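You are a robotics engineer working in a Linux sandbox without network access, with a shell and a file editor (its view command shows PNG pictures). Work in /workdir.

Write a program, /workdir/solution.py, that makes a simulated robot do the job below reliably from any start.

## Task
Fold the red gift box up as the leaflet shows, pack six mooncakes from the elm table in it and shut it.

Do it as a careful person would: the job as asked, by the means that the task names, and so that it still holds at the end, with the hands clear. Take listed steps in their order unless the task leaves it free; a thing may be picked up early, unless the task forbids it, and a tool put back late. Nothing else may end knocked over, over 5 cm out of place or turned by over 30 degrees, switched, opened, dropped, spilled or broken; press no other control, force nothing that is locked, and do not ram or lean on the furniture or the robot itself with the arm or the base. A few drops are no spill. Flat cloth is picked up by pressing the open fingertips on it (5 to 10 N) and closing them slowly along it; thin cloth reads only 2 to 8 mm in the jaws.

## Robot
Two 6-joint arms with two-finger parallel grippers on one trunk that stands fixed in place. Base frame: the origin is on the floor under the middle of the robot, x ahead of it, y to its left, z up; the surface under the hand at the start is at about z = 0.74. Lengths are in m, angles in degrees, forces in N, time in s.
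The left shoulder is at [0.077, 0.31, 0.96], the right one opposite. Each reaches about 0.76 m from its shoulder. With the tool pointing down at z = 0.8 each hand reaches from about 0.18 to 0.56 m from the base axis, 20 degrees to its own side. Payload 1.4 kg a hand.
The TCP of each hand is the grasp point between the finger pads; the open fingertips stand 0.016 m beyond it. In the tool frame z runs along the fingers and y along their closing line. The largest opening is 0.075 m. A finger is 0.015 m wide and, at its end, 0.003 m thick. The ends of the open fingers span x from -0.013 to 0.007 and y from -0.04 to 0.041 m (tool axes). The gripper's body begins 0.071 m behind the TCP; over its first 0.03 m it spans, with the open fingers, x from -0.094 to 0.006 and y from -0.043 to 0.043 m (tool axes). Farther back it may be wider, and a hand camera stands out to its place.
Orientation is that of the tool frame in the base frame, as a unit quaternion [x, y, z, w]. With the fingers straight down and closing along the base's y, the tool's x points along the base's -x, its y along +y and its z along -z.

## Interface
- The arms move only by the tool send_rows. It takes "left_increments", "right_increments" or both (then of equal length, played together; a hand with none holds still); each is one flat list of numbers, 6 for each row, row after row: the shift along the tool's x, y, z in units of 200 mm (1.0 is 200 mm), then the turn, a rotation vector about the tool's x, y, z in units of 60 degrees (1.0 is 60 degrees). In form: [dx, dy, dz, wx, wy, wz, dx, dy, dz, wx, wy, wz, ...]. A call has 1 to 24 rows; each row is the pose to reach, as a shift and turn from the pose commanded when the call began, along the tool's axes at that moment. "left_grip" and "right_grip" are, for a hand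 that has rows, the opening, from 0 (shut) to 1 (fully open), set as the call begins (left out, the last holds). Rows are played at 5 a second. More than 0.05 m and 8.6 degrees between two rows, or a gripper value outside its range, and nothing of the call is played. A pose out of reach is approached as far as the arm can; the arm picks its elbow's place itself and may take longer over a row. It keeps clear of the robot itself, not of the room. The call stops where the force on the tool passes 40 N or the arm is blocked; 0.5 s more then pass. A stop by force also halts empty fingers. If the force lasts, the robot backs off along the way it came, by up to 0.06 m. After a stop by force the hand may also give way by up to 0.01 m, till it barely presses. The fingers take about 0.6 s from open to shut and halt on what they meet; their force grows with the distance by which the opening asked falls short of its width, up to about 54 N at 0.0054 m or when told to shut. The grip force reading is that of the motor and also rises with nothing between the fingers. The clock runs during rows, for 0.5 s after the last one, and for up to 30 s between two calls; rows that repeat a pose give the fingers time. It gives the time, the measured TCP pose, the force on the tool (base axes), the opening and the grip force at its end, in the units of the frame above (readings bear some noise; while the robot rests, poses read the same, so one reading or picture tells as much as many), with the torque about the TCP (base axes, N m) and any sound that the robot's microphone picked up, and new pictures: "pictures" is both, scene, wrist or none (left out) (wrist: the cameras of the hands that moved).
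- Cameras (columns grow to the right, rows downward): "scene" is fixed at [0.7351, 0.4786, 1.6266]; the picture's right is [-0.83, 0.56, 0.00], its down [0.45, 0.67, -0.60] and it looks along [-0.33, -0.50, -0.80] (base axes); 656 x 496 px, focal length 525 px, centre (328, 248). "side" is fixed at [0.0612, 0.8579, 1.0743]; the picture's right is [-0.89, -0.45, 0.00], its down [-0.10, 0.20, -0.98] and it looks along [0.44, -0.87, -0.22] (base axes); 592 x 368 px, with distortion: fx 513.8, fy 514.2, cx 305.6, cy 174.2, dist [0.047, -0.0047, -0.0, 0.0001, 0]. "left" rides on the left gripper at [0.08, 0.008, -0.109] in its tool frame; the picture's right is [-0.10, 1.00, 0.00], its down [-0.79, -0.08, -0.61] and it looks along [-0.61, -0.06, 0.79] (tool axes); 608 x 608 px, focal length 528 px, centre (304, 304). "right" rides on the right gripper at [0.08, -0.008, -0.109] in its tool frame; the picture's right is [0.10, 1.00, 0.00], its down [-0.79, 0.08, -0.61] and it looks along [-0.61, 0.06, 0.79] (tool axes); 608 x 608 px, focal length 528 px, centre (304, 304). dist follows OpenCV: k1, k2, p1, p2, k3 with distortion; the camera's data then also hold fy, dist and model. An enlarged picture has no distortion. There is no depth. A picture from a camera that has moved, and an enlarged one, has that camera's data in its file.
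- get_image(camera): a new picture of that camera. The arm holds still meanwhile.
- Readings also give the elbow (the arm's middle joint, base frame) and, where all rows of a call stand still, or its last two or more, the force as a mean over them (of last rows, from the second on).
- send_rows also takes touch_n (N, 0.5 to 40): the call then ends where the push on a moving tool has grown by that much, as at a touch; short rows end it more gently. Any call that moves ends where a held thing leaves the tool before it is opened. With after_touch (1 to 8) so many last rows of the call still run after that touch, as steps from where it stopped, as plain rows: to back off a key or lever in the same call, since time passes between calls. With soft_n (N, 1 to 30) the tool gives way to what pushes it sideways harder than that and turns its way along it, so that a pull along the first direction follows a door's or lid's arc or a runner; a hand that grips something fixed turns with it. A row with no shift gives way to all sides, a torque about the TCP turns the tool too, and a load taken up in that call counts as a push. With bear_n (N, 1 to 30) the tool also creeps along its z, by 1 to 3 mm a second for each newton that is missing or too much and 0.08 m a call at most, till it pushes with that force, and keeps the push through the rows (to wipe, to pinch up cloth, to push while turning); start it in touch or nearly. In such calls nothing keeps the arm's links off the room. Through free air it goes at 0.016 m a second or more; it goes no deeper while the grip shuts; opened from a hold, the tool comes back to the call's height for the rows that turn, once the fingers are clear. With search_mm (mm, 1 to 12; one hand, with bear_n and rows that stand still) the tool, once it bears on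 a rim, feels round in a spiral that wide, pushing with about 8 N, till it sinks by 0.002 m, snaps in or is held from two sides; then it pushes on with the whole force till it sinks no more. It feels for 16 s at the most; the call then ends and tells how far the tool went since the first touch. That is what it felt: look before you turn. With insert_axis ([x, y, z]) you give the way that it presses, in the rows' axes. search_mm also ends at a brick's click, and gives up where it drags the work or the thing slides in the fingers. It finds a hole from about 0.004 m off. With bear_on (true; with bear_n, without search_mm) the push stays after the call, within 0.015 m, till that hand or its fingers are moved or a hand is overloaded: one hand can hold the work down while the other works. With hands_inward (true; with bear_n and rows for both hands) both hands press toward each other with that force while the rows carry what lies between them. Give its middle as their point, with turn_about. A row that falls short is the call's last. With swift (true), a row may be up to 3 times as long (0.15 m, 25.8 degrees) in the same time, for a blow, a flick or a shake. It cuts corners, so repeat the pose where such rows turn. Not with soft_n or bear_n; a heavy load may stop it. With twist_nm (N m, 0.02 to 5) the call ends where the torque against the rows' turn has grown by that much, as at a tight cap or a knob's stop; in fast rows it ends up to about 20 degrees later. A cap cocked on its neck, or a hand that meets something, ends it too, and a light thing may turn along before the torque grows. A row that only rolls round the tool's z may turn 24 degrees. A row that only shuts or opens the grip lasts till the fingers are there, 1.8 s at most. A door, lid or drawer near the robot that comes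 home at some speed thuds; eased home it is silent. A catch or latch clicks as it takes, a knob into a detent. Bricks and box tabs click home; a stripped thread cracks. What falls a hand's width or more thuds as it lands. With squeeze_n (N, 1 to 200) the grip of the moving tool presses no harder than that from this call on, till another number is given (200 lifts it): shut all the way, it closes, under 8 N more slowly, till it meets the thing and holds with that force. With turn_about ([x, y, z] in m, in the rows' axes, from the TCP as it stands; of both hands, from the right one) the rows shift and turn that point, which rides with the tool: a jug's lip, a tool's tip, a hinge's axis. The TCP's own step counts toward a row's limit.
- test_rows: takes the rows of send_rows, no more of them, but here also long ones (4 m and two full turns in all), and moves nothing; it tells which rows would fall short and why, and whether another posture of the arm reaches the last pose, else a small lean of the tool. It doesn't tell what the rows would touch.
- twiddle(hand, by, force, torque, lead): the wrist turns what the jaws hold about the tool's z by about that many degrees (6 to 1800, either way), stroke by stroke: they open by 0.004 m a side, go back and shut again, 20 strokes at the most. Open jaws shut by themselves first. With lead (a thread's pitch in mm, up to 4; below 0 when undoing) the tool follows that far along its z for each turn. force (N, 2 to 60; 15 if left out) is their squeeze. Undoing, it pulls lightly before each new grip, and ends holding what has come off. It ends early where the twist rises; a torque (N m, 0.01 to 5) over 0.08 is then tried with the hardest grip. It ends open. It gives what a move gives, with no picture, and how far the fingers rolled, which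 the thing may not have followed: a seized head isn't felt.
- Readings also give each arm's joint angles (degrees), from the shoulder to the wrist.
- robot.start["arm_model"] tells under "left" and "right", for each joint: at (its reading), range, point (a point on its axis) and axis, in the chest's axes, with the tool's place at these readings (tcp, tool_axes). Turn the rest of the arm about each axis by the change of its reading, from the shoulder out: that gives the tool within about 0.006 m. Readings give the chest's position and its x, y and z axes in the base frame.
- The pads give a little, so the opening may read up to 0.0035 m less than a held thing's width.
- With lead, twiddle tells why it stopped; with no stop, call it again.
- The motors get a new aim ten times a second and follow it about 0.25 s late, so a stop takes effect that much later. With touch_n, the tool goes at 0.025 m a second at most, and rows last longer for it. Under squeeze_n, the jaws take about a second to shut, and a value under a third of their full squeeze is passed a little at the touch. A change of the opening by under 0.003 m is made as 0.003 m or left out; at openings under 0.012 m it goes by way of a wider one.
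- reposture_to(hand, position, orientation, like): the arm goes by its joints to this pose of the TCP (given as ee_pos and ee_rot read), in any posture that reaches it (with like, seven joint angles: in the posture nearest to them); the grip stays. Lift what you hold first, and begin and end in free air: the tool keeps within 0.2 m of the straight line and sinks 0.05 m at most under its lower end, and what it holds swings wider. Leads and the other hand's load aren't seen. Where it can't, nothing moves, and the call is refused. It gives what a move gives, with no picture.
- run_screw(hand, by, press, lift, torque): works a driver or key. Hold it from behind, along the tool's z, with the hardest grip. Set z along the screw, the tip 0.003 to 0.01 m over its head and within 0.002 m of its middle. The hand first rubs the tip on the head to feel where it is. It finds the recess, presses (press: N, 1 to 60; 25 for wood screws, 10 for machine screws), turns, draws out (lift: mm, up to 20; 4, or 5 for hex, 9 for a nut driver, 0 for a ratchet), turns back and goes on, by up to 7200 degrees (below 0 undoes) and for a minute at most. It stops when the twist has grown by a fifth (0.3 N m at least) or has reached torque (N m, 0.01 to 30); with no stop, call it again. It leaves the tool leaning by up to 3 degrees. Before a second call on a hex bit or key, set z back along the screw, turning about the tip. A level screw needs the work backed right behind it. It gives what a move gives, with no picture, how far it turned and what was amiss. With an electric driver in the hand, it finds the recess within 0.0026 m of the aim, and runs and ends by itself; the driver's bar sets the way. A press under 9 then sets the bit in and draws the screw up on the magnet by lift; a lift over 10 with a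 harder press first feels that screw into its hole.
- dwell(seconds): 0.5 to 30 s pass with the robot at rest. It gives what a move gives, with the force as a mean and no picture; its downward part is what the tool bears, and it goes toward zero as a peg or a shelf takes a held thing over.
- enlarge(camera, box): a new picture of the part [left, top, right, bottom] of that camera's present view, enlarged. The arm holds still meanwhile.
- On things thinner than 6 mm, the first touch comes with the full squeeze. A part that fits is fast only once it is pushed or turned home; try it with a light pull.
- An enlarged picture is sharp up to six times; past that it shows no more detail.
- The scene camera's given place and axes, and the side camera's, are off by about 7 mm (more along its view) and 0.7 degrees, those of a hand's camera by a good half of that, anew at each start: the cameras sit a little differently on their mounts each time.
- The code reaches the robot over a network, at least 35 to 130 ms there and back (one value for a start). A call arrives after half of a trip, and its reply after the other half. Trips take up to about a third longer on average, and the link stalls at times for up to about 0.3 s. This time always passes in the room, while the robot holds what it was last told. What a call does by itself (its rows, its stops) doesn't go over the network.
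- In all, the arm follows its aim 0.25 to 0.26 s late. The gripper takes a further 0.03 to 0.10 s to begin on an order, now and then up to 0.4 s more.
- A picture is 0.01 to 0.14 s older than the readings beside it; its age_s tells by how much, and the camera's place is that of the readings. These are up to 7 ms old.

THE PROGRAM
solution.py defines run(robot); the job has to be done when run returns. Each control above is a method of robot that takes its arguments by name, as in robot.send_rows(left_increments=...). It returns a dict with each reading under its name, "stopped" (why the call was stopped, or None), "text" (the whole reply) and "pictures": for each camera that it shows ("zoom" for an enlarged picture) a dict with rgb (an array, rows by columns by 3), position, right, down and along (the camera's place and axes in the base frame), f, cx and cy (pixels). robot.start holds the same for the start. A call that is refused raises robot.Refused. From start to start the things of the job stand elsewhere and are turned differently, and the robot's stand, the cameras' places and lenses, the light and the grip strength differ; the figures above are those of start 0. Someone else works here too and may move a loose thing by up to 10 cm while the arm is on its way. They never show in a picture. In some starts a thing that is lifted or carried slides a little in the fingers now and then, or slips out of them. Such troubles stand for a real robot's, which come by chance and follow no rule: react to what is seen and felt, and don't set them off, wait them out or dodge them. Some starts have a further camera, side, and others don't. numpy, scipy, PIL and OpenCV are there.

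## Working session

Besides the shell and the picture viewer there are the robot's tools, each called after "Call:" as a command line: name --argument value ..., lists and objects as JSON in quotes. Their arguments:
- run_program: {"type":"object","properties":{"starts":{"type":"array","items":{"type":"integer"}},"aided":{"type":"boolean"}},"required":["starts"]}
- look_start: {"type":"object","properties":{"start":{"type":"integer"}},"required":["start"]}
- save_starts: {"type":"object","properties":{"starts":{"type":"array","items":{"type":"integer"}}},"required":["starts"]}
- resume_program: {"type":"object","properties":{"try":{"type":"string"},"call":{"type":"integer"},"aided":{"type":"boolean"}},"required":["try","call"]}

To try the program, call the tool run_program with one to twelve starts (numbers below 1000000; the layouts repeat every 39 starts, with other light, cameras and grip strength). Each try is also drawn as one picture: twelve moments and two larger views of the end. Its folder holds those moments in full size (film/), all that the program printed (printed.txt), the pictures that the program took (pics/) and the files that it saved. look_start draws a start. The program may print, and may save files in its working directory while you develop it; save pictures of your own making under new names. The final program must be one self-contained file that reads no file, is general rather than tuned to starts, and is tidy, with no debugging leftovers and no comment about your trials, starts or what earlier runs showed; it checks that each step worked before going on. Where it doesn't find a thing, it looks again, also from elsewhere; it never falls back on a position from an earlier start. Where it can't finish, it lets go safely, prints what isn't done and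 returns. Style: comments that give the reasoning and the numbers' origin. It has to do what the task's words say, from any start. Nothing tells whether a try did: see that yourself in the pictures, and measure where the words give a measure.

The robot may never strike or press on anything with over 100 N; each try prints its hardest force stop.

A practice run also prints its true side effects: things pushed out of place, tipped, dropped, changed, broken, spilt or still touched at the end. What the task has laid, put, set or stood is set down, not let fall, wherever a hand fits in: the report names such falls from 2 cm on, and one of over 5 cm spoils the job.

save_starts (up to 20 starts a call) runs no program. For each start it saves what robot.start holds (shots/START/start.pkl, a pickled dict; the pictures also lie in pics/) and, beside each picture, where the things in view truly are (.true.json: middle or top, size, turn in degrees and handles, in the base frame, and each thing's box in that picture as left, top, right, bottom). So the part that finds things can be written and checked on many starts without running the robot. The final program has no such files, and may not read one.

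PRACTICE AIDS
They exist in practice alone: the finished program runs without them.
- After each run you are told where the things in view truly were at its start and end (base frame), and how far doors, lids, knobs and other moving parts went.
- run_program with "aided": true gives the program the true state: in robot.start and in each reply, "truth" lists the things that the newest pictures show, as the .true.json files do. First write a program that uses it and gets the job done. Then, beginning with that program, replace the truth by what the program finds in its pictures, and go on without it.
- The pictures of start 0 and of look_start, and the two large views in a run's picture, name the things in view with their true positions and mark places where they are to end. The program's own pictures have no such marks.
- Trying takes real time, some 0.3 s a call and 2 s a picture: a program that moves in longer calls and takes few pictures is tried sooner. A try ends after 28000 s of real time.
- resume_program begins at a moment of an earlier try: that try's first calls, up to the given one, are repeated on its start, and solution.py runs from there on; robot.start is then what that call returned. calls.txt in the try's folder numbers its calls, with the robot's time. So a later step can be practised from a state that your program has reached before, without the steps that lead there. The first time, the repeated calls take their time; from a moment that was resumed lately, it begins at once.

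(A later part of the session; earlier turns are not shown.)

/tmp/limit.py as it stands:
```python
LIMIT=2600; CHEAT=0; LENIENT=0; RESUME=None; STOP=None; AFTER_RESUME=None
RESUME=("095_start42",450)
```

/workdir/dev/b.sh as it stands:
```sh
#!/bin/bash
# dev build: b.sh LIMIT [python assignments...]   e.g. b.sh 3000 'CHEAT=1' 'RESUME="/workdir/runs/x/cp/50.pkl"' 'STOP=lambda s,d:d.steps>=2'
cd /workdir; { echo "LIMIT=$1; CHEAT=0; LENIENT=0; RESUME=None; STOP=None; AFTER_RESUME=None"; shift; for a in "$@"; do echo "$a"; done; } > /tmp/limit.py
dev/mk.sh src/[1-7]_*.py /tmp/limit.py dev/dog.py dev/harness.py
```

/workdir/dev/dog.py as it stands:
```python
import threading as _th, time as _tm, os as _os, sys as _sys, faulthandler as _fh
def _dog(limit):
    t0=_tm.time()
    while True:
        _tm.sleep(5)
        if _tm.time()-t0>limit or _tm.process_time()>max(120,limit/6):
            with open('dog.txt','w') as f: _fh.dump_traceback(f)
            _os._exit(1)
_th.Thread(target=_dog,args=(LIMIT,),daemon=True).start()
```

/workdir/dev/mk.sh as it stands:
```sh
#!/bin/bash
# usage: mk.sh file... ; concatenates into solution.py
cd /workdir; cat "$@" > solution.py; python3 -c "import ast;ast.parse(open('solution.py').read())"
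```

Call:
resume_program --try "095_start42" --call 450 --aided true

```text
start 42: the program ran to its end; ended at 954 s after 35 calls; force stops 0; side effects: none; picture: runs/097_start42/film.png
truly, at the start (base frame, m): red gift box middle [0.36, -0.035, 0.741], turned -168.0 degrees; mooncake middle [0.397, -0.413, 0.753], turned 9.0 degrees; red gift box inside top [0.361, -0.036, 0.743], turned -168.0 degrees; mooncake middle [0.271, -0.362, 0.753], turned -62.0 degrees; mooncake middle [0.478, -0.385, 0.753], turned 19.0 degrees; mooncake middle [0.269, 0.192, 0.753], turned -98.0 degrees; mooncake middle [0.347, 0.198, 0.753], turned -50.0 degrees; mooncake middle [0.532, 0.181, 0.753], turned -4.0 degrees; red gift box wall top middle [0.336, 0.081, 0.741], turned to -0.0 degrees (shut 90.0, open 0.0); red gift box front wall middle [0.341, 0.058, 0.741], turned to -0.0 degrees (shut 90.0, open 0.0); red gift box inner wall middle [0.331, 0.104, 0.741], turned to 0.0 degrees (shut 90.0, open 0.0); red gift box right front ear middle [0.226, 0.036, 0.741], turned to 0.0 degrees (shut 90.0, open 0.0); red gift box left front ear middle [0.455, 0.084, 0.741], turned to 0.0 degrees (shut 90.0, open 0.0); red gift box right side middle [0.246, -0.059, 0.741], turned to 0.0 degrees (shut 90.0, open 0.0); red gift box left side middle [0.475, -0.011, 0.741], turned to 0.0 degrees (shut 90.0, open 0.0); red gift box right back ear middle [0.265, -0.151, 0.741], turned to 0.0 degrees (shut 90.0, open 0.0)
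truly, at the end (base frame, m): red gift box middle [0.426, 0.06, 0.741], turned 171.0 degrees; red gift box inside top [0.426, 0.058, 0.743], turned 171.0 degrees; mooncake middle [0.489, 0.064, 0.756], turned -24.0 degrees; mooncake middle [0.424, 0.024, 0.756], turned -173.0 degrees; mooncake middle [0.427, 0.079, 0.756], turned 72.0 degrees; mooncake middle [0.367, 0.035, 0.756], turned 144.0 degrees; mooncake middle [0.375, 0.089, 0.756], turned 138.0 degrees; green lead middle [0.293, 0.395, 0.742]; red gift box wall top middle [0.437, 0.13, 0.783], turned to 84.9 degrees (shut 90.0, open 0.0); red gift box right side middle [0.33, 0.075, 0.762], turned to 89.6 degrees (shut 90.0, open 0.0); red gift box right lid wing middle [0.334, 0.071, 0.764], turned to 87.3 degrees (shut 90.0, open 0.0); yellow lead middle [0.373, 0.395, 0.742]; red gift box front wall middle [0.437, 0.133, 0.762], turned to 89.3 degrees (shut 90.0, open 0.0); red gift box inner wall middle [0.436, 0.126, 0.763], turned to 94.1 degrees (shut 90.0, open 0.0); red gift box lid flap middle [0.436, 0.122, 0.76], turned to 85.9 degrees (shut 90.0, open 0.0); red gift box lid middle [0.425, 0.054, 0.779], turned to 94.0 degrees (shut 90.0, open 0.0)
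truly, parts that move: red gift box wall top turns from 90 (shut) to 0 (open) degrees: -0 at the start, -0 to 84.9 on the way, 84.9 at the end; red gift box front wall turns from 90 (shut) to 0 (open) degrees: -0 at the start, -0 to 89.3 on the way, 89.3 at the end; red gift box inner wall turns from 90 (shut) to 0 (open) degrees: 0 at the start, 0 to 94.1 on the way, 94.1 at the end; red gift box right front ear turns from 90 (shut) to 0 (open) degrees: 0 at the start, 0 to 0 on the way, 0 at the end; red gift box left front ear turns from 90 (shut) to 0 (open) degrees: 0 at the start, 0 to 0 on the way, 0 at the end; red gift box right side turns from 90 (shut) to 0 (open) degrees: 0 at the start, 0 to 89.6 on the way, 89.6 at the end; red gift box left side turns from 90 (shut) to 0 (open) degrees: 0 at the start, 0 to 89.9 on the way, 89.6 at the end; red gift box right back ear turns from 90 (shut) to 0 (open) degrees: 0 at the start, 0 to 102.3 on the way, 89.2 at the end
```

```bash
cd /workdir; cat runs/097_start42/out.txt | tail -22 | cut -c1-200; cut -c1-170 runs/097_start42/calls.log | grep -v "^##" | head -50
```

```text
ShutLid@450 0.45 left (35, -1) (45, 0, 1)  [real 1 cpu 0]
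   call 454 stopped in row 4 (left hand): the held thing left the tool; the commanded pose is now the measured one  
   call 461 stopped in row 6 (left hand): the held thing left the tool; the commanded pose is now the measured one  
  look@476 t=934 v3 1.1s B(0.418,0.060,171) fr89 ri85 in94 ba86 li87 fl90 sN89 sF90 feN90 feF90 beN89 beF89 wN87 wF87 | err(8,1,-0.1) ri-5 fl-31 in+5 STALE? wF=72 VISION FAIL cakes 0+6
PressLid@476 1.04 left (0, 240)   [real 105 cpu 2]
  look@485 t=954 v3 0.5s B(0.418,0.060,171) fr89 ri85 in94 ba86 li94 fl86 sN90 sF90 feN90 feF90 beN89 beF89 wN87 wF87 | err(7,1,-0.1) ri-5 wN-5 in+5 fl-38 VISION FAIL cakes 0+6
END
[sim 954 calls 485 real 126 cpu 3 rss 315]
451 883 l[11] [ -1. -81.  81.] w19 F[ 0. -0.  1.] r[11] [  1. 281.  66.] w0 F[1. 0. 1.] B(-8,-2,0) ri85 fl70 fr89 in94 li16 sN89 sF90 wF86  
452 883 get_image {'camera': 'left'} 
453 886 l[11] [  8. -73.  29.] w19 F[-1.  0.  7.] B(-7,-2,0)   
454 888 r[4] [ -3. 225.  43.] w0 F[ 1. -1.  1.] B(-8,-0,-1) wN85 stopped in row 4 (left hand): the held thing left the tool; the commanded pose is now the measured one 
455 889 l[2] [  7. -73.  29.] w19 F[-3.  1.  7.] r[2] [  0. 224.  42.] w0 F[-2.  0. -0.] B(-8,-0,-1)   
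456 895 l[24] [  8. -68.  29.] w20 F[-1. -6. 10.] r[24] [-2. 70. 52.] w0 F[4. 8. 6.] B(-8,-0,-1) ba91 li31 beF90 beN90  
457 896 l[1] [  8. -68.  29.] w20 F[-1. -5.  8.] r[1] [-2. 68. 52.] w0 F[2. 9. 5.] B(-8,-0,-1) li38 beF97 beN97  
458 900 dwell {'seconds': 4} fr89 ri85 in94 ba91 li38 sN89 beN102 beF101
459 905 l[23] [  8. -70.  28.] w20 F[-3.  1.  6.] r[23] [ 1. 10. 87.] w0 F[4. 2. 3.] B(-8,-0,-1) li57  
460 910 dwell {'seconds': 4} fr89 ri85 in94 ba91 li57 fl70 wN86 wF86
461 912 l[14] [   9. -100.   43.] w19 F[ 0.  1. -1.] B(-8,-1,-1)  stopped in row 6 (left hand): the held thing left the tool; the commanded pose is now the measured one 
462 914 l[9] [   3. -105.  139.] w19 F[ 3. -1.  0.] r[9] [ 1. 11. 86.] w0 F[-0.  1.  1.] B(-8,-1,-1) beN90  
463 915 l[3] [  1. -57. 141.] w70 F[ 3. -1. -1.] B(-8,-1,-1)   
464 918 l[8] [  4. -59.  77.] w70 F[-1. -0.  2.] B(-8,-1,-1) li73 wN87  
465 920 r[10] [ -1. 107.  28.] w0 F[-1. -0.  0.] B(-8,-1,-1) beF90  
466 921 r[2] [ 2. 74. 31.] w0 F[-0.  1.  1.] B(-7,-3,0)   
467 923 l[5] [  7. -36.  71.] w70 F[ 2. -2.  1.] r[5] [ 2. 74. 31.] w0 F[1. 2. 2.] B(-7,-3,0)   
468 925 l[7] [  7. -21.  73.] w71 F[ 1. -8.  4.] r[7] [ 2. 73. 31.] w0 F[2. 9. 2.] B(-7,-3,0) ba88 fl102  
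469 926 l[4] [  7. -24.  61.] w71 F[ 2. -8.  8.] r[4] [ 2. 74. 31.] w0 F[ 2. 10.  2.] B(-7,-3,0) li81  
470 928 l[4] [  7. -25.  47.] w71 F[ 1. -6.  4.] r[4] [ 2. 74. 31.] w0 F[1. 8. 1.] B(-7,-3,0) ba87 li89  
471 930 l[6] [  6. -30.  46.] w71 F[-0. -0.  2.] r[6] [ 1. 75. 30.] w0 F[-0.  1. -1.] B(-7,-3,0)   
472 932 l[6] [  2. -52. 109.] w70 F[-2.  1. -1.] r[6] [  1. 117.  87.] w0 F[ 2. -0. -0.] B(-7,-4,0) fl90 li87  
473 934 l[11] [ 188. -163.  241.] w75 F[-0. -0.  0.] r[11] [105. 325. 239.] w75 F[-1. -1.  0.] B(-7,-4,0)   
474 934 enlarge  
475 934 get_image {'camera': 'left'} 
476 934 get_image {'camera': 'right'} 
477 940 l[17] [  1. -41. 106.] w0 F[ 1. -0. -0.] r[17] [109. 331. 239.] w75 F[-1. -0. -0.] B(-8,-1,0)   
478 940 get_image {'camera': 'left'} 
479 944 l[13] [ -2. -46.  37.] w0 F[1. 1. 7.] B(-8,-1,0) fl86 li94  
480 948 dwell {'seconds': 4} fr89 ri85 in94 li94 fl86 sF90 wN87 wF87
481 950 l[5] [  0. -43. 103.] w0 F[ 0.  0. -0.] B(-8,-1,0)   
482 954 l[17] [ 184. -161.  242.] w74 F[-0. -1.  0.] B(-8,-1,0)   
483 954 enlarge  
484 954 get_image {'camera': 'left'} 
485 954 get_image {'camera': 'right'} 
```

```bash
cd /workdir; dev/b.sh 5000
```

```text
(no output)
```

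Call:
run_program --starts '[79,112,82,80,83,84,87,88,89,91]' --aided true

```text
start 79: the program ran to its end; ended at 1025 s after 562 calls; force stops 2, the hardest at 40 N; side effects: none; picture: runs/098_start79/film.png
truly, at the start (base frame, m): red gift box middle [0.494, 0.066, 0.741], turned -157.0 degrees; mooncake middle [0.676, 0.338, 0.753], turned -5.0 degrees; red gift box inside top [0.495, 0.065, 0.743], turned -157.0 degrees; mooncake middle [0.532, 0.292, 0.753], turned -56.0 degrees; mooncake middle [0.38, 0.31, 0.753], turned -88.0 degrees; mooncake middle [0.54, -0.277, 0.753], turned -25.0 degrees; mooncake middle [0.661, -0.288, 0.753], turned 48.0 degrees; mooncake middle [0.375, -0.226, 0.753], turned -69.0 degrees; red gift box right back ear middle [0.423, -0.066, 0.741], turned to 0.0 degrees (shut 90.0, open 0.0); red gift box right side middle [0.386, 0.021, 0.741], turned to 0.0 degrees (shut 90.0, open 0.0); red gift box right lid wing middle [0.467, -0.148, 0.741], turned to 0.0 degrees (shut 90.0, open 0.0); red gift box right front ear middle [0.349, 0.11, 0.741], turned to 0.0 degrees (shut 90.0, open 0.0); red gift box back wall middle [0.531, -0.021, 0.741], turned to -0.0 degrees (shut 90.0, open 0.0); red gift box lid middle [0.565, -0.104, 0.741], turned to 0.0 degrees (shut 90.0, open 0.0); green lead middle [0.443, 0.495, 0.742]; red gift box front wall middle [0.458, 0.154, 0.741], turned to -0.0 degrees (shut 90.0, open 0.0)
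truly, at the end (base frame, m): red gift box middle [0.457, 0.061, 0.741], turned 157.0 degrees; mooncake middle [0.398, 0.056, 0.756], turned -82.0 degrees; red gift box inside top [0.456, 0.06, 0.743], turned 157.0 degrees; mooncake middle [0.497, 0.005, 0.756], turned -116.0 degrees; mooncake middle [0.519, 0.058, 0.756], turned 122.0 degrees; mooncake middle [0.444, 0.031, 0.756], turned -39.0 degrees; mooncake middle [0.463, 0.079, 0.756], turned 26.0 degrees; mooncake middle [0.416, 0.106, 0.756], turned 78.0 degrees; red gift box right front ear middle [0.42, 0.155, 0.762], turned to 89.5 degrees (shut 90.0, open 0.0); red gift box right side middle [0.368, 0.1, 0.762], turned to 89.6 degrees (shut 90.0, open 0.0); red gift box right lid wing middle [0.37, 0.094, 0.764], turned to 87.3 degrees (shut 90.0, open 0.0); red gift box back wall middle [0.427, -0.007, 0.762], turned to 88.2 degrees (shut 90.0, open 0.0); red gift box right back ear middle [0.362, 0.026, 0.762], turned to 91.0 degrees (shut 90.0, open 0.0); red gift box left back ear middle [0.496, -0.033, 0.762], turned to 89.5 degrees (shut 90.0, open 0.0); red gift box wall top middle [0.485, 0.126, 0.783], turned to 84.9 degrees (shut 90.0, open 0.0); red gift box front wall middle [0.487, 0.129, 0.762], turned to 89.3 degrees (shut 90.0, open 0.0)
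truly, parts that move: red gift box right back ear turns from 90 (shut) to 0 (open) degrees: 0 at the start, -21.8 to 145.4 on the way, 91 at the end; red gift box right side turns from 90 (shut) to 0 (open) degrees: 0 at the start, 0 to 145.4 on the way, 89.6 at the end; red gift box right lid wing turns from 90 (shut) to 0 (open) degrees: 0 at the start, 0 to 143.4 on the way, 87.3 at the end; red gift box right front ear turns from 90 (shut) to 0 (open) degrees: 0 at the start, -21.4 to 147.4 on the way, 89.5 at the end; red gift box back wall turns from 90 (shut) to 0 (open) degrees: -0 at the start, -0.5 to 91.4 on the way, 88.2 at the end; red gift box lid turns from 90 (shut) to 0 (open) degrees: 0 at the start, -0.1 to 94.6 on the way, 94.6 at the end; red gift box front wall turns from 90 (shut) to 0 (open) degrees: -0 at the start, -0.5 to 90.6 on the way, 89.3 at the end; red gift box inner wall turns from 90 (shut) to 0 (open) degrees: 0 at the start, 0 to 110.3 on the way, 94.1 at the end
('side', -1): stopped in row 10 (left hand): the force on the tool passed its limit at 40 N (the readings are from after the stop); the commanded pose is now the measured one
RollFront: stopped in row 1 (right hand): the force on the tool passed its limit at 40 N (the readings are from after the stop); the commanded pose is now the measured one

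start 112: the program ran to its end; ended at 722 s after 434 calls; force stops 2, the hardest at 40 N; side effects: none; picture: runs/098_start112/film.png
truly, at the start (base frame, m): red gift box middle [0.401, 0.068, 0.741], turned -168.0 degrees; mooncake middle [0.46, 0.279, 0.753], turned -19.0 degrees; red gift box inside top [0.402, 0.067, 0.743], turned -168.0 degrees; mooncake middle [0.474, -0.276, 0.753], turned 43.0 degrees; mooncake middle [0.21, 0.232, 0.753], turned -90.0 degrees; mooncake middle [0.333, -0.344, 0.753], turned -46.0 degrees; mooncake middle [0.338, 0.311, 0.753], turned -25.0 degrees; mooncake middle [0.231, -0.184, 0.753], turned -44.0 degrees; red gift box right lid wing middle [0.334, -0.137, 0.741], turned to 0.0 degrees (shut 90.0, open 0.0); red gift box right back ear middle [0.306, -0.047, 0.741], turned to 0.0 degrees (shut 90.0, open 0.0); red gift box right front ear middle [0.267, 0.139, 0.741], turned to 0.0 degrees (shut 90.0, open 0.0); red gift box lid middle [0.438, -0.112, 0.741], turned to 0.0 degrees (shut 90.0, open 0.0); red gift box front wall middle [0.382, 0.161, 0.741], turned to -0.0 degrees (shut 90.0, open 0.0); red gift box back wall middle [0.42, -0.025, 0.741], turned to -0.0 degrees (shut 90.0, open 0.0); red gift box wall top middle [0.378, 0.184, 0.741], turned to -0.0 degrees (shut 90.0, open 0.0); red gift box inner wall middle [0.373, 0.207, 0.741], turned to 0.0 degrees (shut 90.0, open 0.0)
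truly, at the end (base frame, m): red gift box middle [0.398, 0.024, 0.741], turned 172.0 degrees; mooncake middle [0.46, 0.279, 0.753], turned -19.0 degrees; red gift box inside top [0.398, 0.023, 0.743], turned 172.0 degrees; mooncake middle [0.485, -0.288, 0.753], turned 52.0 degrees; mooncake middle [0.21, 0.232, 0.753], turned -90.0 degrees; mooncake middle [0.333, -0.344, 0.753], turned -46.0 degrees; mooncake middle [0.338, 0.311, 0.753], turned -25.0 degrees; mooncake middle [0.176, -0.176, 0.753], turned -29.0 degrees; red gift box inner wall middle [0.409, 0.102, 0.786], turned to 63.3 degrees (shut 90.0, open 0.0); red gift box wall top middle [0.412, 0.122, 0.778], turned to 48.1 degrees (shut 90.0, open 0.0); red gift box right front ear middle [0.337, 0.106, 0.764], turned to 86.3 degrees (shut 90.0, open 0.0); red gift box front wall middle [0.41, 0.11, 0.758], turned to 52.5 degrees (shut 90.0, open 0.0); red gift box right side middle [0.301, 0.038, 0.762], turned to 86.3 degrees (shut 90.0, open 0.0); red gift box lid flap middle [0.36, -0.242, 0.742], turned to 0.2 degrees (shut 90.0, open 0.0); red gift box right lid wing middle [0.266, -0.146, 0.742], turned to 0.1 degrees (shut 90.0, open 0.0); red gift box lid middle [0.372, -0.158, 0.742], turned to -0.0 degrees (shut 90.0, open 0.0)
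truly, parts that move: red gift box right lid wing turns from 90 (shut) to 0 (open) degrees: 0 at the start, 0 to 0.1 on the way, 0.1 at the end; red gift box right back ear turns from 90 (shut) to 0 (open) degrees: 0 at the start, -21.2 to 146.7 on the way, 86.4 at the end; red gift box right front ear turns from 90 (shut) to 0 (open) degrees: 0 at the start, -20.8 to 146.4 on the way, 86.3 at the end; red gift box lid turns from 90 (shut) to 0 (open) degrees: 0 at the start, -0.3 to 0.2 on the way, -0 at the end; red gift box front wall turns from 90 (shut) to 0 (open) degrees: -0 at the start, -0.4 to 90.6 on the way, 52.5 at the end; red gift box back wall turns from 90 (shut) to 0 (open) degrees: -0 at the start, -1.1 to 2.1 on the way, -0 at the end; red gift box wall top turns from 90 (shut) to 0 (open) degrees: -0 at the start, -0.2 to 104.6 on the way, 48.1 at the end; red gift box inner wall turns from 90 (shut) to 0 (open) degrees: 0 at the start, -0.1 to 107.9 on the way, 63.3 at the end
CreaseRim: the left jaws don't hold what they should
RollFront: stopped in row 1 (right hand): the force on the tool passed its limit at 40 N (the readings are from after the stop); the commanded pose is now the measured one
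RollFront: stopped in row 1 (right hand): the force on the tool passed its limit at 40 N (the readings are from after the stop); the commanded pose is now the measured one
Not done: RollFront doesn't work out.

start 82: the program ran to its end; ended at 1019 s after 543 calls; force stops 0; side effects: none; picture: runs/098_start82/film.png
truly, at the start (base frame, m): red gift box middle [0.331, -0.004, 0.741], turned -150.0 degrees; mooncake middle [0.464, 0.241, 0.753], turned 18.0 degrees; red gift box inside top [0.332, -0.005, 0.743], turned -150.0 degrees; mooncake middle [0.394, -0.388, 0.753], turned -14.0 degrees; mooncake middle [0.318, 0.231, 0.753], turned -89.0 degrees; mooncake middle [0.323, -0.401, 0.753], turned -1.0 degrees; mooncake middle [0.256, -0.248, 0.753], turned -44.0 degrees; mooncake middle [0.386, 0.26, 0.753], turned -10.0 degrees; red gift box right lid wing middle [0.332, -0.219, 0.741], turned to 0.0 degrees (shut 90.0, open 0.0); red gift box lid middle [0.423, -0.163, 0.741], turned to 0.0 degrees (shut 90.0, open 0.0); red gift box right back ear middle [0.277, -0.143, 0.741], turned to 0.0 degrees (shut 90.0, open 0.0); red gift box back wall middle [0.379, -0.086, 0.741], turned to -0.0 degrees (shut 90.0, open 0.0); red gift box lid flap middle [0.466, -0.237, 0.741], turned to 0.0 degrees (shut 90.0, open 0.0); red gift box front wall middle [0.284, 0.079, 0.741], turned to -0.0 degrees (shut 90.0, open 0.0); red gift box wall top middle [0.272, 0.099, 0.741], turned to -0.0 degrees (shut 90.0, open 0.0); red gift box right side middle [0.23, -0.062, 0.741], turned to 0.0 degrees (shut 90.0, open 0.0)
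truly, at the end (base frame, m): red gift box middle [0.37, 0.074, 0.741], turned -153.0 degrees; mooncake middle [0.441, 0.074, 0.756], turned 99.0 degrees; red gift box inside top [0.371, 0.072, 0.743], turned -153.0 degrees; mooncake middle [0.41, 0.129, 0.756], turned -97.0 degrees; mooncake middle [0.393, 0.043, 0.756], turned -141.0 degrees; mooncake middle [0.336, 0.019, 0.756], turned -175.0 degrees; red gift box wall top middle [0.338, 0.137, 0.783], turned to 89.5 degrees (shut 90.0, open 0.0); red gift box front wall middle [0.336, 0.14, 0.762], turned to 89.3 degrees (shut 90.0, open 0.0); red gift box inner wall middle [0.34, 0.134, 0.762], turned to 89.5 degrees (shut 90.0, open 0.0); red gift box lid flap middle [0.342, 0.13, 0.76], turned to 84.2 degrees (shut 90.0, open 0.0); red gift box left front ear middle [0.401, 0.169, 0.762], turned to 89.5 degrees (shut 90.0, open 0.0); green lead middle [0.293, 0.395, 0.742]; red gift box lid middle [0.373, 0.067, 0.779], turned to 95.3 degrees (shut 90.0, open 0.0); yellow lead middle [0.373, 0.395, 0.742]; red gift box right side middle [0.284, 0.03, 0.762], turned to 89.6 degrees (shut 90.0, open 0.0); red gift box right lid wing middle [0.289, 0.028, 0.764], turned to 87.3 degrees (shut 90.0, open 0.0)
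truly, parts that move: red gift box right lid wing turns from 90 (shut) to 0 (open) degrees: 0 at the start, 0 to 143.6 on the way, 87.3 at the end; red gift box lid turns from 90 (shut) to 0 (open) degrees: 0 at the start, -0.2 to 95.3 on the way, 95.3 at the end; red gift box right back ear turns from 90 (shut) to 0 (open) degrees: 0 at the start, -20.6 to 146.7 on the way, 89.2 at the end; red gift box back wall turns from 90 (shut) to 0 (open) degrees: -0 at the start, -0.9 to 90.7 on the way, 86.1 at the end; red gift box lid flap turns from 90 (shut) to 0 (open) degrees: 0 at the start, -1.2 to 118.5 on the way, 84.2 at the end; red gift box front wall turns from 90 (shut) to 0 (open) degrees: -0 at the start, -1.1 to 90.7 on the way, 89.3 at the end; red gift box wall top turns from 90 (shut) to 0 (open) degrees: -0 at the start, -0.1 to 113.6 on the way, 89.5 at the end; red gift box right side turns from 90 (shut) to 0 (open) degrees: 0 at the start, 0 to 144.9 on the way, 89.6 at the end
cake 6: the box isn't where it was

start 80: the program ran to its end; ended at 702 s after 398 calls; force stops 1, the hardest at 40 N; side effects: none; picture: runs/098_start80/film.png
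truly, at the start (base frame, m): red gift box middle [0.461, -0.022, 0.741], turned -165.0 degrees; mooncake middle [0.468, -0.371, 0.753], turned -34.0 degrees; red gift box inside top [0.461, -0.024, 0.743], turned -165.0 degrees; mooncake middle [0.377, -0.34, 0.753], turned -49.0 degrees; mooncake middle [0.498, 0.226, 0.753], turned -32.0 degrees; mooncake middle [0.381, 0.237, 0.753], turned -118.0 degrees; mooncake middle [0.584, 0.17, 0.753], turned -11.0 degrees; mooncake middle [0.566, -0.359, 0.753], turned -2.0 degrees; red gift box right lid wing middle [0.405, -0.231, 0.741], turned to 0.0 degrees (shut 90.0, open 0.0); red gift box right back ear middle [0.372, -0.143, 0.741], turned to 0.0 degrees (shut 90.0, open 0.0); wide green plug middle [0.372, 0.509, 0.744], turned -107.0 degrees; green lead middle [0.393, 0.395, 0.742]; small green plug middle [0.414, 0.507, 0.744], turned 88.0 degrees; red gift box right side middle [0.347, -0.053, 0.741], turned to 0.0 degrees (shut 90.0, open 0.0); wide yellow plug middle [0.452, 0.509, 0.744], turned -21.0 degrees; red gift box lid middle [0.508, -0.2, 0.741], turned to 0.0 degrees (shut 90.0, open 0.0)
truly, at the end (base frame, m): red gift box middle [0.401, -0.016, 0.742], turned 169.0 degrees; mooncake middle [0.468, -0.372, 0.753], turned -34.0 degrees; red gift box inside top [0.4, -0.017, 0.743], turned 169.0 degrees; mooncake middle [0.377, -0.34, 0.753], turned -49.0 degrees; mooncake middle [0.498, 0.226, 0.753], turned -32.0 degrees; mooncake middle [0.381, 0.237, 0.753], turned -118.0 degrees; mooncake middle [0.584, 0.17, 0.753], turned -11.0 degrees; mooncake middle [0.568, -0.366, 0.753], turned -1.0 degrees; red gift box right lid wing middle [0.259, -0.179, 0.742], turned to 0.1 degrees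 (shut 90.0, open 0.0); red gift box lid flap middle [0.349, -0.28, 0.742], turned to 0.5 degrees (shut 90.0, open 0.0); red gift box lid middle [0.365, -0.196, 0.742], turned to -0.0 degrees (shut 90.0, open 0.0); red gift box right back ear middle [0.314, -0.072, 0.763], turned to 85.7 degrees (shut 90.0, open 0.0); red gift box right front ear middle [0.343, 0.069, 0.764], turned to 85.9 degrees (shut 90.0, open 0.0); green lead middle [0.393, 0.395, 0.742]; red gift box wall top middle [0.419, 0.08, 0.777], turned to 56.4 degrees (shut 90.0, open 0.0); red gift box back wall middle [0.382, -0.109, 0.742], turned to 0.0 degrees (shut 90.0, open 0.0)
truly, parts that move: red gift box right lid wing turns from 90 (shut) to 0 (open) degrees: 0 at the start, 0 to 0.1 on the way, 0.1 at the end; red gift box right back ear turns from 90 (shut) to 0 (open) degrees: 0 at the start, -18.9 to 145.6 on the way, 85.7 at the end; red gift box right side turns from 90 (shut) to 0 (open) degrees: 0 at the start, 0 to 144.3 on the way, 87.5 at the end; red gift box lid turns from 90 (shut) to 0 (open) degrees: 0 at the start, -1.4 to 0.3 on the way, -0 at the end; red gift box back wall turns from 90 (shut) to 0 (open) degrees: -0 at the start, -1.4 to 2.7 on the way, 0 at the end; red gift box inner wall turns from 90 (shut) to 0 (open) degrees: 0 at the start, -0.1 to 108.1 on the way, 62.2 at the end; red gift box right front ear turns from 90 (shut) to 0 (open) degrees: 0 at the start, -18.5 to 147 on the way, 85.9 at the end; red gift box wall top turns from 90 (shut) to 0 (open) degrees: -0 at the start, -0 to 105.5 on the way, 56.4 at the end
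RollFront: stopped in row 2 (right hand): the force on the tool passed its limit at 40 N (the readings are from after the stop); the commanded pose is now the measured one
Not done: RollFront doesn't work out.

start 83: the program ran to its end; ended at 1170 s after 601 calls; force stops 0; side effects: none; picture: runs/098_start83/film.png
truly, at the start (base frame, m): red gift box middle [0.489, 0.034, 0.741], turned 177.0 degrees; mooncake middle [0.38, 0.276, 0.753], turned -67.0 degrees; red gift box inside top [0.489, 0.032, 0.743], turned 177.0 degrees; mooncake middle [0.512, 0.303, 0.753], turned -12.0 degrees; mooncake middle [0.547, -0.307, 0.753], turned -17.0 degrees; mooncake middle [0.461, -0.312, 0.753], turned -73.0 degrees; mooncake middle [0.592, 0.319, 0.753], turned 35.0 degrees; mooncake middle [0.669, -0.322, 0.753], turned 31.0 degrees; red gift box right lid wing middle [0.372, -0.147, 0.741], turned to 0.0 degrees (shut 90.0, open 0.0); red gift box right back ear middle [0.367, -0.053, 0.741], turned to 0.0 degrees (shut 90.0, open 0.0); wide green plug middle [0.422, 0.559, 0.744], turned -107.0 degrees; small green plug middle [0.464, 0.557, 0.744], turned 88.0 degrees; green lead middle [0.443, 0.445, 0.742]; red gift box right side middle [0.372, 0.041, 0.741], turned to 0.0 degrees (shut 90.0, open 0.0); red gift box lid middle [0.479, -0.15, 0.741], turned to 0.0 degrees (shut 90.0, open 0.0); red gift box back wall middle [0.484, -0.06, 0.741], turned to -0.0 degrees (shut 90.0, open 0.0)
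truly, at the end (base frame, m): red gift box middle [0.479, 0.214, 0.741], turned 157.0 degrees; mooncake middle [0.534, 0.184, 0.756], turned -62.0 degrees; red gift box inside top [0.478, 0.213, 0.743], turned 157.0 degrees; mooncake middle [0.546, 0.23, 0.756], turned 62.0 degrees; mooncake middle [0.472, 0.213, 0.756], turned 177.0 degrees; mooncake middle [0.5, 0.25, 0.756], turned -3.0 degrees; mooncake middle [0.424, 0.229, 0.756], turned -64.0 degrees; mooncake middle [0.441, 0.275, 0.756], turned 101.0 degrees; red gift box right side middle [0.39, 0.252, 0.762], turned to 89.7 degrees (shut 90.0, open 0.0); red gift box right front ear middle [0.441, 0.307, 0.762], turned to 89.5 degrees (shut 90.0, open 0.0); red gift box right back ear middle [0.383, 0.177, 0.762], turned to 87.2 degrees (shut 90.0, open 0.0); green lead middle [0.443, 0.445, 0.742]; red gift box wall top middle [0.506, 0.28, 0.782], turned to 94.9 degrees (shut 90.0, open 0.0); red gift box right lid wing middle [0.323, 0.086, 0.781], turned to 83.8 degrees (shut 90.0, open 0.0); red gift box lid flap middle [0.383, -0.011, 0.803], turned to 79.1 degrees (shut 90.0, open 0.0); red gift box inner wall middle [0.505, 0.276, 0.762], turned to 84.1 degrees (shut 90.0, open 0.0)
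truly, parts that move: red gift box right lid wing turns from 90 (shut) to 0 (open) degrees: 0 at the start, 0 to 144 on the way, 83.8 at the end; red gift box right back ear turns from 90 (shut) to 0 (open) degrees: 0 at the start, -19.6 to 147 on the way, 87.2 at the end; red gift box right side turns from 90 (shut) to 0 (open) degrees: 0 at the start, 0 to 144.5 on the way, 89.7 at the end; red gift box lid turns from 90 (shut) to 0 (open) degrees: 0 at the start, -1.5 to 103.3 on the way, 13 at the end; red gift box back wall turns from 90 (shut) to 0 (open) degrees: -0 at the start, -2.8 to 91.4 on the way, 4.8 at the end; red gift box right front ear turns from 90 (shut) to 0 (open) degrees: 0 at the start, -19.2 to 146.8 on the way, 89.5 at the end; red gift box lid flap turns from 90 (shut) to 0 (open) degrees: 0 at the start, 0 to 141.5 on the way, 79.1 at the end; red gift box inner wall turns from 90 (shut) to 0 (open) degrees: 0 at the start, 0 to 100.4 on the way, 84.1 at the end
('wing', -1): no way is free
Not done: ShutLid doesn't work out.

start 84: the program ran to its end; ended at 1085 s after 598 calls; force stops 1, the hardest at 40 N; side effects: none; picture: runs/098_start84/film.png
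truly, at the start (base frame, m): red gift box middle [0.43, 0.036, 0.741], turned -170.0 degrees; mooncake middle [0.393, -0.344, 0.753], turned -77.0 degrees; red gift box inside top [0.431, 0.034, 0.743], turned -170.0 degrees; mooncake middle [0.483, -0.316, 0.753], turned -51.0 degrees; mooncake middle [0.343, 0.265, 0.753], turned -108.0 degrees; mooncake middle [0.602, 0.174, 0.753], turned -31.0 degrees; mooncake middle [0.555, 0.275, 0.753], turned 20.0 degrees; mooncake middle [0.642, -0.189, 0.753], turned 1.0 degrees; wide green plug middle [0.372, 0.559, 0.744], turned -107.0 degrees; small green plug middle [0.414, 0.557, 0.744], turned 88.0 degrees; green lead middle [0.393, 0.445, 0.742]; wide yellow plug middle [0.452, 0.559, 0.744], turned -21.0 degrees; small yellow plug middle [0.494, 0.557, 0.744], turned 83.0 degrees; yellow lead middle [0.473, 0.445, 0.742]; red gift box right back ear middle [0.332, -0.078, 0.741], turned to 0.0 degrees (shut 90.0, open 0.0); red gift box right lid wing middle [0.358, -0.167, 0.741], turned to 0.0 degrees (shut 90.0, open 0.0)
truly, at the end (base frame, m): red gift box middle [0.456, 0.061, 0.741], turned 159.0 degrees; mooncake middle [0.501, 0.006, 0.756], turned -22.0 degrees; red gift box inside top [0.455, 0.06, 0.743], turned 159.0 degrees; mooncake middle [0.52, 0.057, 0.756], turned -105.0 degrees; mooncake middle [0.449, 0.023, 0.756], turned -46.0 degrees; mooncake middle [0.469, 0.085, 0.756], turned 3.0 degrees; mooncake middle [0.413, 0.105, 0.756], turned -11.0 degrees; red gift box right front ear middle [0.416, 0.153, 0.762], turned to 89.5 degrees (shut 90.0, open 0.0); red gift box right side middle [0.366, 0.097, 0.762], turned to 89.6 degrees (shut 90.0, open 0.0); red gift box right lid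 wing middle [0.368, 0.092, 0.764], turned to 87.3 degrees (shut 90.0, open 0.0); red gift box wall top middle [0.482, 0.128, 0.783], turned to 88.3 degrees (shut 90.0, open 0.0); red gift box front wall middle [0.483, 0.131, 0.762], turned to 89.3 degrees (shut 90.0, open 0.0); red gift box inner wall middle [0.48, 0.124, 0.763], turned to 90.7 degrees (shut 90.0, open 0.0); red gift box lid flap middle [0.479, 0.12, 0.76], turned to 85.6 degrees (shut 90.0, open 0.0); red gift box lid middle [0.454, 0.056, 0.779], turned to 94.2 degrees (shut 90.0, open 0.0); green lead middle [0.393, 0.445, 0.742]
truly, parts that move: red gift box right back ear turns from 90 (shut) to 0 (open) degrees: 0 at the start, -19.4 to 146.4 on the way, 89.2 at the end; red gift box right lid wing turns from 90 (shut) to 0 (open) degrees: 0 at the start, 0 to 143.2 on the way, 87.3 at the end; red gift box lid turns from 90 (shut) to 0 (open) degrees: 0 at the start, -0.3 to 94.2 on the way, 94.2 at the end; red gift box right front ear turns from 90 (shut) to 0 (open) degrees: 0 at the start, -19 to 146.4 on the way, 89.5 at the end; red gift box lid flap turns from 90 (shut) to 0 (open) degrees: 0 at the start, -3.3 to 118.8 on the way, 85.6 at the end; red gift box inner wall turns from 90 (shut) to 0 (open) degrees: 0 at the start, 0 to 100.5 on the way, 90.7 at the end; red gift box back wall turns from 90 (shut) to 0 (open) degrees: -0 at the start, -1.2 to 90.6 on the way, 86.1 at the end; red gift box wall top turns from 90 (shut) to 0 (open) degrees: -0 at the start, -0 to 114.7 on the way, 88.3 at the end
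RollFront: stopped in row 1 (right hand): the force on the tool passed its limit at 40 N (the readings are from after the stop); the commanded pose is now the measured one
LockFront: the box isn't where it was
LockFront: the tabs haven't clicked
LockFront: the tabs haven't clicked
('back ear', 1): the left jaws don't hold what they should
cake 5: a cake isn't where it was

start 87: the program ran to its end; ended at 833 s after 547 calls; force stops 0; side effects: none; picture: runs/098_start87/film.png
truly, at the start (base frame, m): red gift box middle [0.477, 0.024, 0.741], turned 179.0 degrees; mooncake middle [0.505, -0.314, 0.753], turned -17.0 degrees; red gift box inside top [0.477, 0.022, 0.743], turned 179.0 degrees; mooncake middle [0.612, -0.326, 0.753], turned 4.0 degrees; mooncake middle [0.599, 0.31, 0.753], turned -8.0 degrees; mooncake middle [0.361, 0.268, 0.753], turned -111.0 degrees; mooncake middle [0.422, -0.319, 0.753], turned -74.0 degrees; mooncake middle [0.463, 0.266, 0.753], turned -12.0 degrees; red gift box right lid wing middle [0.368, -0.162, 0.741], turned to 0.0 degrees (shut 90.0, open 0.0); red gift box right back ear middle [0.36, -0.069, 0.741], turned to 0.0 degrees (shut 90.0, open 0.0); red gift box lid middle [0.476, -0.16, 0.741], turned to 0.0 degrees (shut 90.0, open 0.0); red gift box lid flap middle [0.475, -0.245, 0.741], turned to 0.0 degrees (shut 90.0, open 0.0); red gift box back wall middle [0.476, -0.071, 0.741], turned to -0.0 degrees (shut 90.0, open 0.0); red gift box right front ear middle [0.361, 0.122, 0.741], turned to 0.0 degrees (shut 90.0, open 0.0); red gift box right side middle [0.36, 0.025, 0.741], turned to 0.0 degrees (shut 90.0, open 0.0); red gift box left lid wing middle [0.583, -0.164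, 0.741], turned to 0.0 degrees (shut 90.0, open 0.0)
truly, at the end (base frame, m): red gift box middle [0.39, 0.022, 0.742], turned 166.0 degrees; mooncake middle [0.506, -0.326, 0.753], turned -22.0 degrees; red gift box inside top [0.389, 0.02, 0.743], turned 166.0 degrees; mooncake middle [0.612, -0.326, 0.753], turned 4.0 degrees; mooncake middle [0.599, 0.31, 0.753], turned -8.0 degrees; mooncake middle [0.361, 0.268, 0.753], turned -111.0 degrees; mooncake middle [0.418, -0.335, 0.753], turned -60.0 degrees; mooncake middle [0.463, 0.266, 0.753], turned -12.0 degrees; red gift box lid flap middle [0.325, -0.24, 0.742], turned to 1.4 degrees (shut 90.0, open 0.0); red gift box right lid wing middle [0.24, -0.134, 0.742], turned to 0.0 degrees (shut 90.0, open 0.0); red gift box lid middle [0.345, -0.157, 0.742], turned to -0.1 degrees (shut 90.0, open 0.0); red gift box inner wall middle [0.411, 0.106, 0.793], turned to 83.2 degrees (shut 90.0, open 0.0); red gift box right front ear middle [0.337, 0.109, 0.764], turned to 86.6 degrees (shut 90.0, open 0.0); red gift box left lid wing middle [0.449, -0.186, 0.742], turned to 1.1 degrees (shut 90.0, open 0.0); red gift box right back ear middle [0.3, -0.031, 0.764], turned to 86.3 degrees (shut 90.0, open 0.0); red gift box wall top middle [0.414, 0.12, 0.777], turned to 4.2 degrees (shut 90.0, open 0.0)
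truly, parts that move: red gift box right lid wing turns from 90 (shut) to 0 (open) degrees: 0 at the start, 0 to 0.1 on the way, 0 at the end; red gift box right back ear turns from 90 (shut) to 0 (open) degrees: 0 at the start, -19 to 146.4 on the way, 86.3 at the end; red gift box lid turns from 90 (shut) to 0 (open) degrees: 0 at the start, -1.8 to 5.9 on the way, -0.1 at the end; red gift box lid flap turns from 90 (shut) to 0 (open) degrees: 0 at the start, 0 to 1.4 on the way, 1.4 at the end; red gift box back wall turns from 90 (shut) to 0 (open) degrees: -0 at the start, -7.5 to 17.5 on the way, 0.1 at the end; red gift box right front ear turns from 90 (shut) to 0 (open) degrees: 0 at the start, -18.6 to 145.9 on the way, 86.6 at the end; red gift box right side turns from 90 (shut) to 0 (open) degrees: 0 at the start, 0 to 144.3 on the way, 89.7 at the end; red gift box left lid wing turns from 90 (shut) to 0 (open) degrees: 0 at the start, 0 to 7.5 on the way, 1.1 at the end
RaiseSides: row 10 (row 10: the arm would meet the other arm; short by 0.004 m and 1.0 degrees)
Not done: RollFront doesn't work out.

start 88: the program ran to its end; ended at 1076 s after 577 calls; force stops 0; side effects: none; picture: runs/098_start88/film.png
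truly, at the start (base frame, m): red gift box middle [0.489, 0.051, 0.741], turned -173.0 degrees; mooncake middle [0.415, -0.316, 0.753], turned -65.0 degrees; red gift box inside top [0.489, 0.049, 0.743], turned -173.0 degrees; mooncake middle [0.389, 0.302, 0.753], turned -16.0 degrees; mooncake middle [0.34, 0.226, 0.753], turned -70.0 degrees; mooncake middle [0.615, 0.279, 0.753], turned 17.0 degrees; mooncake middle [0.502, -0.353, 0.753], turned -7.0 degrees; mooncake middle [0.593, -0.293, 0.753], turned -12.0 degrees; wide green plug middle [0.372, 0.559, 0.744], turned -107.0 degrees; small green plug middle [0.414, 0.557, 0.744], turned 88.0 degrees; red gift box right lid wing middle [0.406, -0.148, 0.741], turned to 0.0 degrees (shut 90.0, open 0.0); red gift box right back ear middle [0.385, -0.057, 0.741], turned to 0.0 degrees (shut 90.0, open 0.0); green lead middle [0.393, 0.445, 0.742]; wide yellow plug middle [0.452, 0.559, 0.744], turned -21.0 degrees; small yellow plug middle [0.494, 0.557, 0.744], turned 83.0 degrees; yellow lead middle [0.473, 0.445, 0.742]
truly, at the end (base frame, m): red gift box middle [0.424, 0.062, 0.741], turned 172.0 degrees; mooncake middle [0.473, 0.018, 0.756], turned -56.0 degrees; red gift box inside top [0.424, 0.061, 0.743], turned 172.0 degrees; mooncake middle [0.488, 0.074, 0.756], turned -118.0 degrees; mooncake middle [0.425, 0.025, 0.756], turned 7.0 degrees; mooncake middle [0.432, 0.089, 0.756], turned 105.0 degrees; mooncake middle [0.373, 0.097, 0.756], turned 49.0 degrees; red gift box right front ear middle [0.363, 0.142, 0.762], turned to 89.5 degrees (shut 90.0, open 0.0); red gift box wall top middle [0.434, 0.133, 0.783], turned to 78.9 degrees (shut 90.0, open 0.0); red gift box right side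 middle [0.328, 0.075, 0.762], turned to 89.6 degrees (shut 90.0, open 0.0); red gift box right lid wing middle [0.332, 0.071, 0.764], turned to 87.3 degrees (shut 90.0, open 0.0); red gift box front wall middle [0.434, 0.136, 0.762], turned to 89.4 degrees (shut 90.0, open 0.0); red gift box inner wall middle [0.433, 0.129, 0.764], turned to 99.9 degrees (shut 90.0, open 0.0); red gift box lid flap middle [0.433, 0.125, 0.76], turned to 86.2 degrees (shut 90.0, open 0.0); red gift box lid middle [0.423, 0.057, 0.779], turned to 93.8 degrees (shut 90.0, open 0.0); green lead middle [0.393, 0.445, 0.742]
truly, parts that move: red gift box right lid wing turns from 90 (shut) to 0 (open) degrees: 0 at the start, 0 to 145 on the way, 87.3 at the end; red gift box right back ear turns from 90 (shut) to 0 (open) degrees: 0 at the start, -18.1 to 146.4 on the way, 89.1 at the end; red gift box right front ear turns from 90 (shut) to 0 (open) degrees: 0 at the start, -17.7 to 146.5 on the way, 89.5 at the end; red gift box inner wall turns from 90 (shut) to 0 (open) degrees: 0 at the start, 0 to 110.7 on the way, 99.9 at the end; red gift box wall top turns from 90 (shut) to 0 (open) degrees: -0 at the start, -0.2 to 112 on the way, 78.9 at the end; red gift box front wall turns from 90 (shut) to 0 (open) degrees: -0 at the start, -3.8 to 90.6 on the way, 89.4 at the end; red gift box lid turns from 90 (shut) to 0 (open) degrees: 0 at the start, -1.9 to 93.8 on the way, 93.8 at the end; red gift box left front ear turns from 90 (shut) to 0 (open) degrees: 0 at the start, -29.6 to 146.9 on the way, 89.5 at the end
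RaiseSides: row 11 (row 11: the arm would meet the other arm; short by 0.01 m and 2.0 degrees)
RollFront: stopped in row 3 (left hand): the arm was blocked (hand on something outside); the commanded pose is now the measured one
LockFront: the tabs haven't clicked
('wing', 1): row 12 (row 12: the arm would meet the robot's body; short by 0.004 m and 0.0 degrees)
cake 2: the left jaws don't hold what they should

start 89: the program ran to its end; ended at 956 s after 502 calls; force stops 0; side effects: none; picture: runs/098_start89/film.png
truly, at the start (base frame, m): red gift box middle [0.477, 0.005, 0.741], turned 157.0 degrees; mooncake middle [0.526, 0.257, 0.753], turned -71.0 degrees; red gift box inside top [0.476, 0.003, 0.743], turned 157.0 degrees; mooncake middle [0.704, 0.161, 0.753], turned -6.0 degrees; mooncake middle [0.438, 0.255, 0.753], turned -97.0 degrees; mooncake middle [0.536, -0.367, 0.753], turned 29.0 degrees; mooncake middle [0.402, -0.356, 0.753], turned -95.0 degrees; mooncake middle [0.576, -0.259, 0.753], turned -6.0 degrees; red gift box right lid wing middle [0.304, -0.124, 0.741], turned to 0.0 degrees (shut 90.0, open 0.0); red gift box right front ear middle [0.408, 0.14, 0.741], turned to 0.0 degrees (shut 90.0, open 0.0); red gift box right back ear middle [0.332, -0.035, 0.741], turned to 0.0 degrees (shut 90.0, open 0.0); red gift box lid middle [0.404, -0.164, 0.741], turned to -0.0 degrees (shut 90.0, open 0.0); red gift box right side middle [0.37, 0.052, 0.741], turned to 0.0 degrees (shut 90.0, open 0.0); red gift box lid flap middle [0.37, -0.242, 0.741], turned to 0.0 degrees (shut 90.0, open 0.0); red gift box back wall middle [0.439, -0.082, 0.741], turned to -0.0 degrees (shut 90.0, open 0.0); red gift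 box front wall middle [0.515, 0.092, 0.741], turned to -0.0 degrees (shut 90.0, open 0.0)
truly, at the end (base frame, m): red gift box middle [0.423, 0.067, 0.741], turned -165.0 degrees; mooncake middle [0.489, 0.049, 0.756], turned -79.0 degrees; red gift box inside top [0.423, 0.065, 0.743], turned -165.0 degrees; mooncake middle [0.474, 0.106, 0.756], turned 166.0 degrees; mooncake middle [0.432, 0.036, 0.756], turned 67.0 degrees; mooncake middle [0.416, 0.091, 0.756], turned 27.0 degrees; mooncake middle [0.378, 0.022, 0.756], turned 63.0 degrees; mooncake middle [0.362, 0.075, 0.756], turned -105.0 degrees; red gift box wall top middle [0.404, 0.135, 0.783], turned to 79.3 degrees (shut 90.0, open 0.0); red gift box front wall middle [0.403, 0.139, 0.762], turned to 89.4 degrees (shut 90.0, open 0.0); red gift box inner wall middle [0.405, 0.132, 0.764], turned to 99.5 degrees (shut 90.0, open 0.0); red gift box lid flap middle [0.406, 0.128, 0.76], turned to 85.1 degrees (shut 90.0, open 0.0); red gift box left front ear middle [0.473, 0.154, 0.762], turned to 89.5 degrees (shut 90.0, open 0.0); red gift box lid middle [0.424, 0.061, 0.779], turned to 94.6 degrees (shut 90.0, open 0.0); green lead middle [0.443, 0.395, 0.742]; red gift box right side middle [0.329, 0.042, 0.762], turned to 89.6 degrees (shut 90.0, open 0.0)
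truly, parts that move: red gift box right lid wing turns from 90 (shut) to 0 (open) degrees: 0 at the start, 0 to 143 on the way, 86.7 at the end; red gift box right front ear turns from 90 (shut) to 0 (open) degrees: 0 at the start, -20.4 to 146.6 on the way, 89.5 at the end; red gift box right back ear turns from 90 (shut) to 0 (open) degrees: 0 at the start, -20.9 to 147 on the way, 89.1 at the end; red gift box lid turns from 90 (shut) to 0 (open) degrees: -0 at the start, -1.8 to 94.6 on the way, 94.6 at the end; red gift box right side turns from 90 (shut) to 0 (open) degrees: 0 at the start, 0 to 145 on the way, 89.6 at the end; red gift box lid flap turns from 90 (shut) to 0 (open) degrees: 0 at the start, 0 to 119.8 on the way, 85.1 at the end; red gift box back wall turns from 90 (shut) to 0 (open) degrees: -0 at the start, -7.2 to 90.7 on the way, 86 at the end; red gift box front wall turns from 90 (shut) to 0 (open) degrees: -0 at the start, -6.7 to 90.6 on the way, 89.4 at the end

start 91: the program ran to its end; ended at 646 s after 370 calls; force stops 1, the hardest at 40 N; side effects: none; picture: runs/098_start91/film.png
truly, at the start (base frame, m): red gift box middle [0.387, 0.036, 0.741], turned 153.0 degrees; mooncake middle [0.437, -0.297, 0.753], turned -40.0 degrees; red gift box inside top [0.386, 0.035, 0.743], turned 153.0 degrees; mooncake middle [0.35, -0.314, 0.753], turned -53.0 degrees; mooncake middle [0.346, 0.26, 0.753], turned -115.0 degrees; mooncake middle [0.484, -0.183, 0.753], turned 34.0 degrees; mooncake middle [0.54, 0.268, 0.753], turned 12.0 degrees; mooncake middle [0.457, 0.3, 0.753], turned -28.0 degrees; red gift box left lid wing middle [0.4, -0.179, 0.741], turned to 0.0 degrees (shut 90.0, open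 0.0); red gift box lid middle [0.305, -0.129, 0.741], turned to -0.0 degrees (shut 90.0, open 0.0); red gift box lid flap middle [0.267, -0.205, 0.741], turned to 0.0 degrees (shut 90.0, open 0.0); red gift box left back ear middle [0.45, -0.1, 0.741], turned to 0.0 degrees (shut 90.0, open 0.0); red gift box back wall middle [0.345, -0.049, 0.741], turned to -0.0 degrees (shut 90.0, open 0.0); red gift box right lid wing middle [0.207, -0.083, 0.741], turned to 0.0 degrees (shut 90.0, open 0.0); red gift box right side middle [0.282, 0.088, 0.741], turned to 0.0 degrees (shut 90.0, open 0.0); red gift box left side middle [0.492, -0.016, 0.741], turned to 0.0 degrees (shut 90.0, open 0.0)
truly, at the end (base frame, m): red gift box middle [0.409, 0.104, 0.741], turned 141.0 degrees; mooncake middle [0.511, -0.309, 0.753], turned 29.0 degrees; red gift box inside top [0.408, 0.103, 0.743], turned 141.0 degrees; mooncake middle [0.35, -0.314, 0.753], turned -53.0 degrees; mooncake middle [0.346, 0.26, 0.753], turned -115.0 degrees; mooncake middle [0.54, 0.268, 0.753], turned 12.0 degrees; mooncake middle [0.457, 0.3, 0.753], turned -28.0 degrees; mooncake middle [0.446, -0.322, 0.753], turned -41.0 degrees; red gift box lid flap middle [0.271, -0.068, 0.869], turned to 4.9 degrees (shut 90.0, open 0.0); red gift box right side middle [0.333, 0.165, 0.762], turned to 88.5 degrees (shut 90.0, open 0.0); red gift box right front ear middle [0.398, 0.204, 0.763], turned to 89.5 degrees (shut 90.0, open 0.0); red gift box wall top middle [0.454, 0.159, 0.783], turned to 82.4 degrees (shut 90.0, open 0.0); red gift box right back ear middle [0.306, 0.094, 0.762], turned to 86.6 degrees (shut 90.0, open 0.0); red gift box right lid wing middle [0.224, 0.045, 0.811], turned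 to 0.1 degrees (shut 90.0, open 0.0); red gift box inner wall middle [0.451, 0.156, 0.763], turned to 96.5 degrees (shut 90.0, open 0.0); red gift box front wall middle [0.456, 0.162, 0.762], turned to 89.3 degrees (shut 90.0, open 0.0)
truly, parts that move: red gift box left lid wing turns from 90 (shut) to 0 (open) degrees: 0 at the start, -0.2 to 145.9 on the way, 86.1 at the end; red gift box lid turns from 90 (shut) to 0 (open) degrees: -0 at the start, -1.7 to 15.9 on the way, 14 at the end; red gift box lid flap turns from 90 (shut) to 0 (open) degrees: 0 at the start, 0 to 21.7 on the way, 4.9 at the end; red gift box left back ear turns from 90 (shut) to 0 (open) degrees: 0 at the start, -27.8 to 148.3 on the way, 87.4 at the end; red gift box back wall turns from 90 (shut) to 0 (open) degrees: -0 at the start, -0.3 to 67.7 on the way, 31.9 at the end; red gift box right lid wing turns from 90 (shut) to 0 (open) degrees: 0 at the start, 0 to 0.1 on the way, 0.1 at the end; red gift box right side turns from 90 (shut) to 0 (open) degrees: 0 at the start, 0 to 145.4 on the way, 88.5 at the end; red gift box left side turns from 90 (shut) to 0 (open) degrees: 0 at the start, 0 to 147.5 on the way, 88.6 at the end
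('back ear', 1): a cake isn't where it was
RollFront: stopped in row 2 (right hand): the force on the tool passed its limit at 40 N (the readings are from after the stop); the commanded pose is now the measured one
('wing', -1): the right jaws don't hold what they should
('wing', -1): the right jaws don't hold what they should
('wing', -1): the right jaws don't hold what they should
('wing', -1): the right jaws don't hold what they should
Not done: ('wing', -1) doesn't work out.
```

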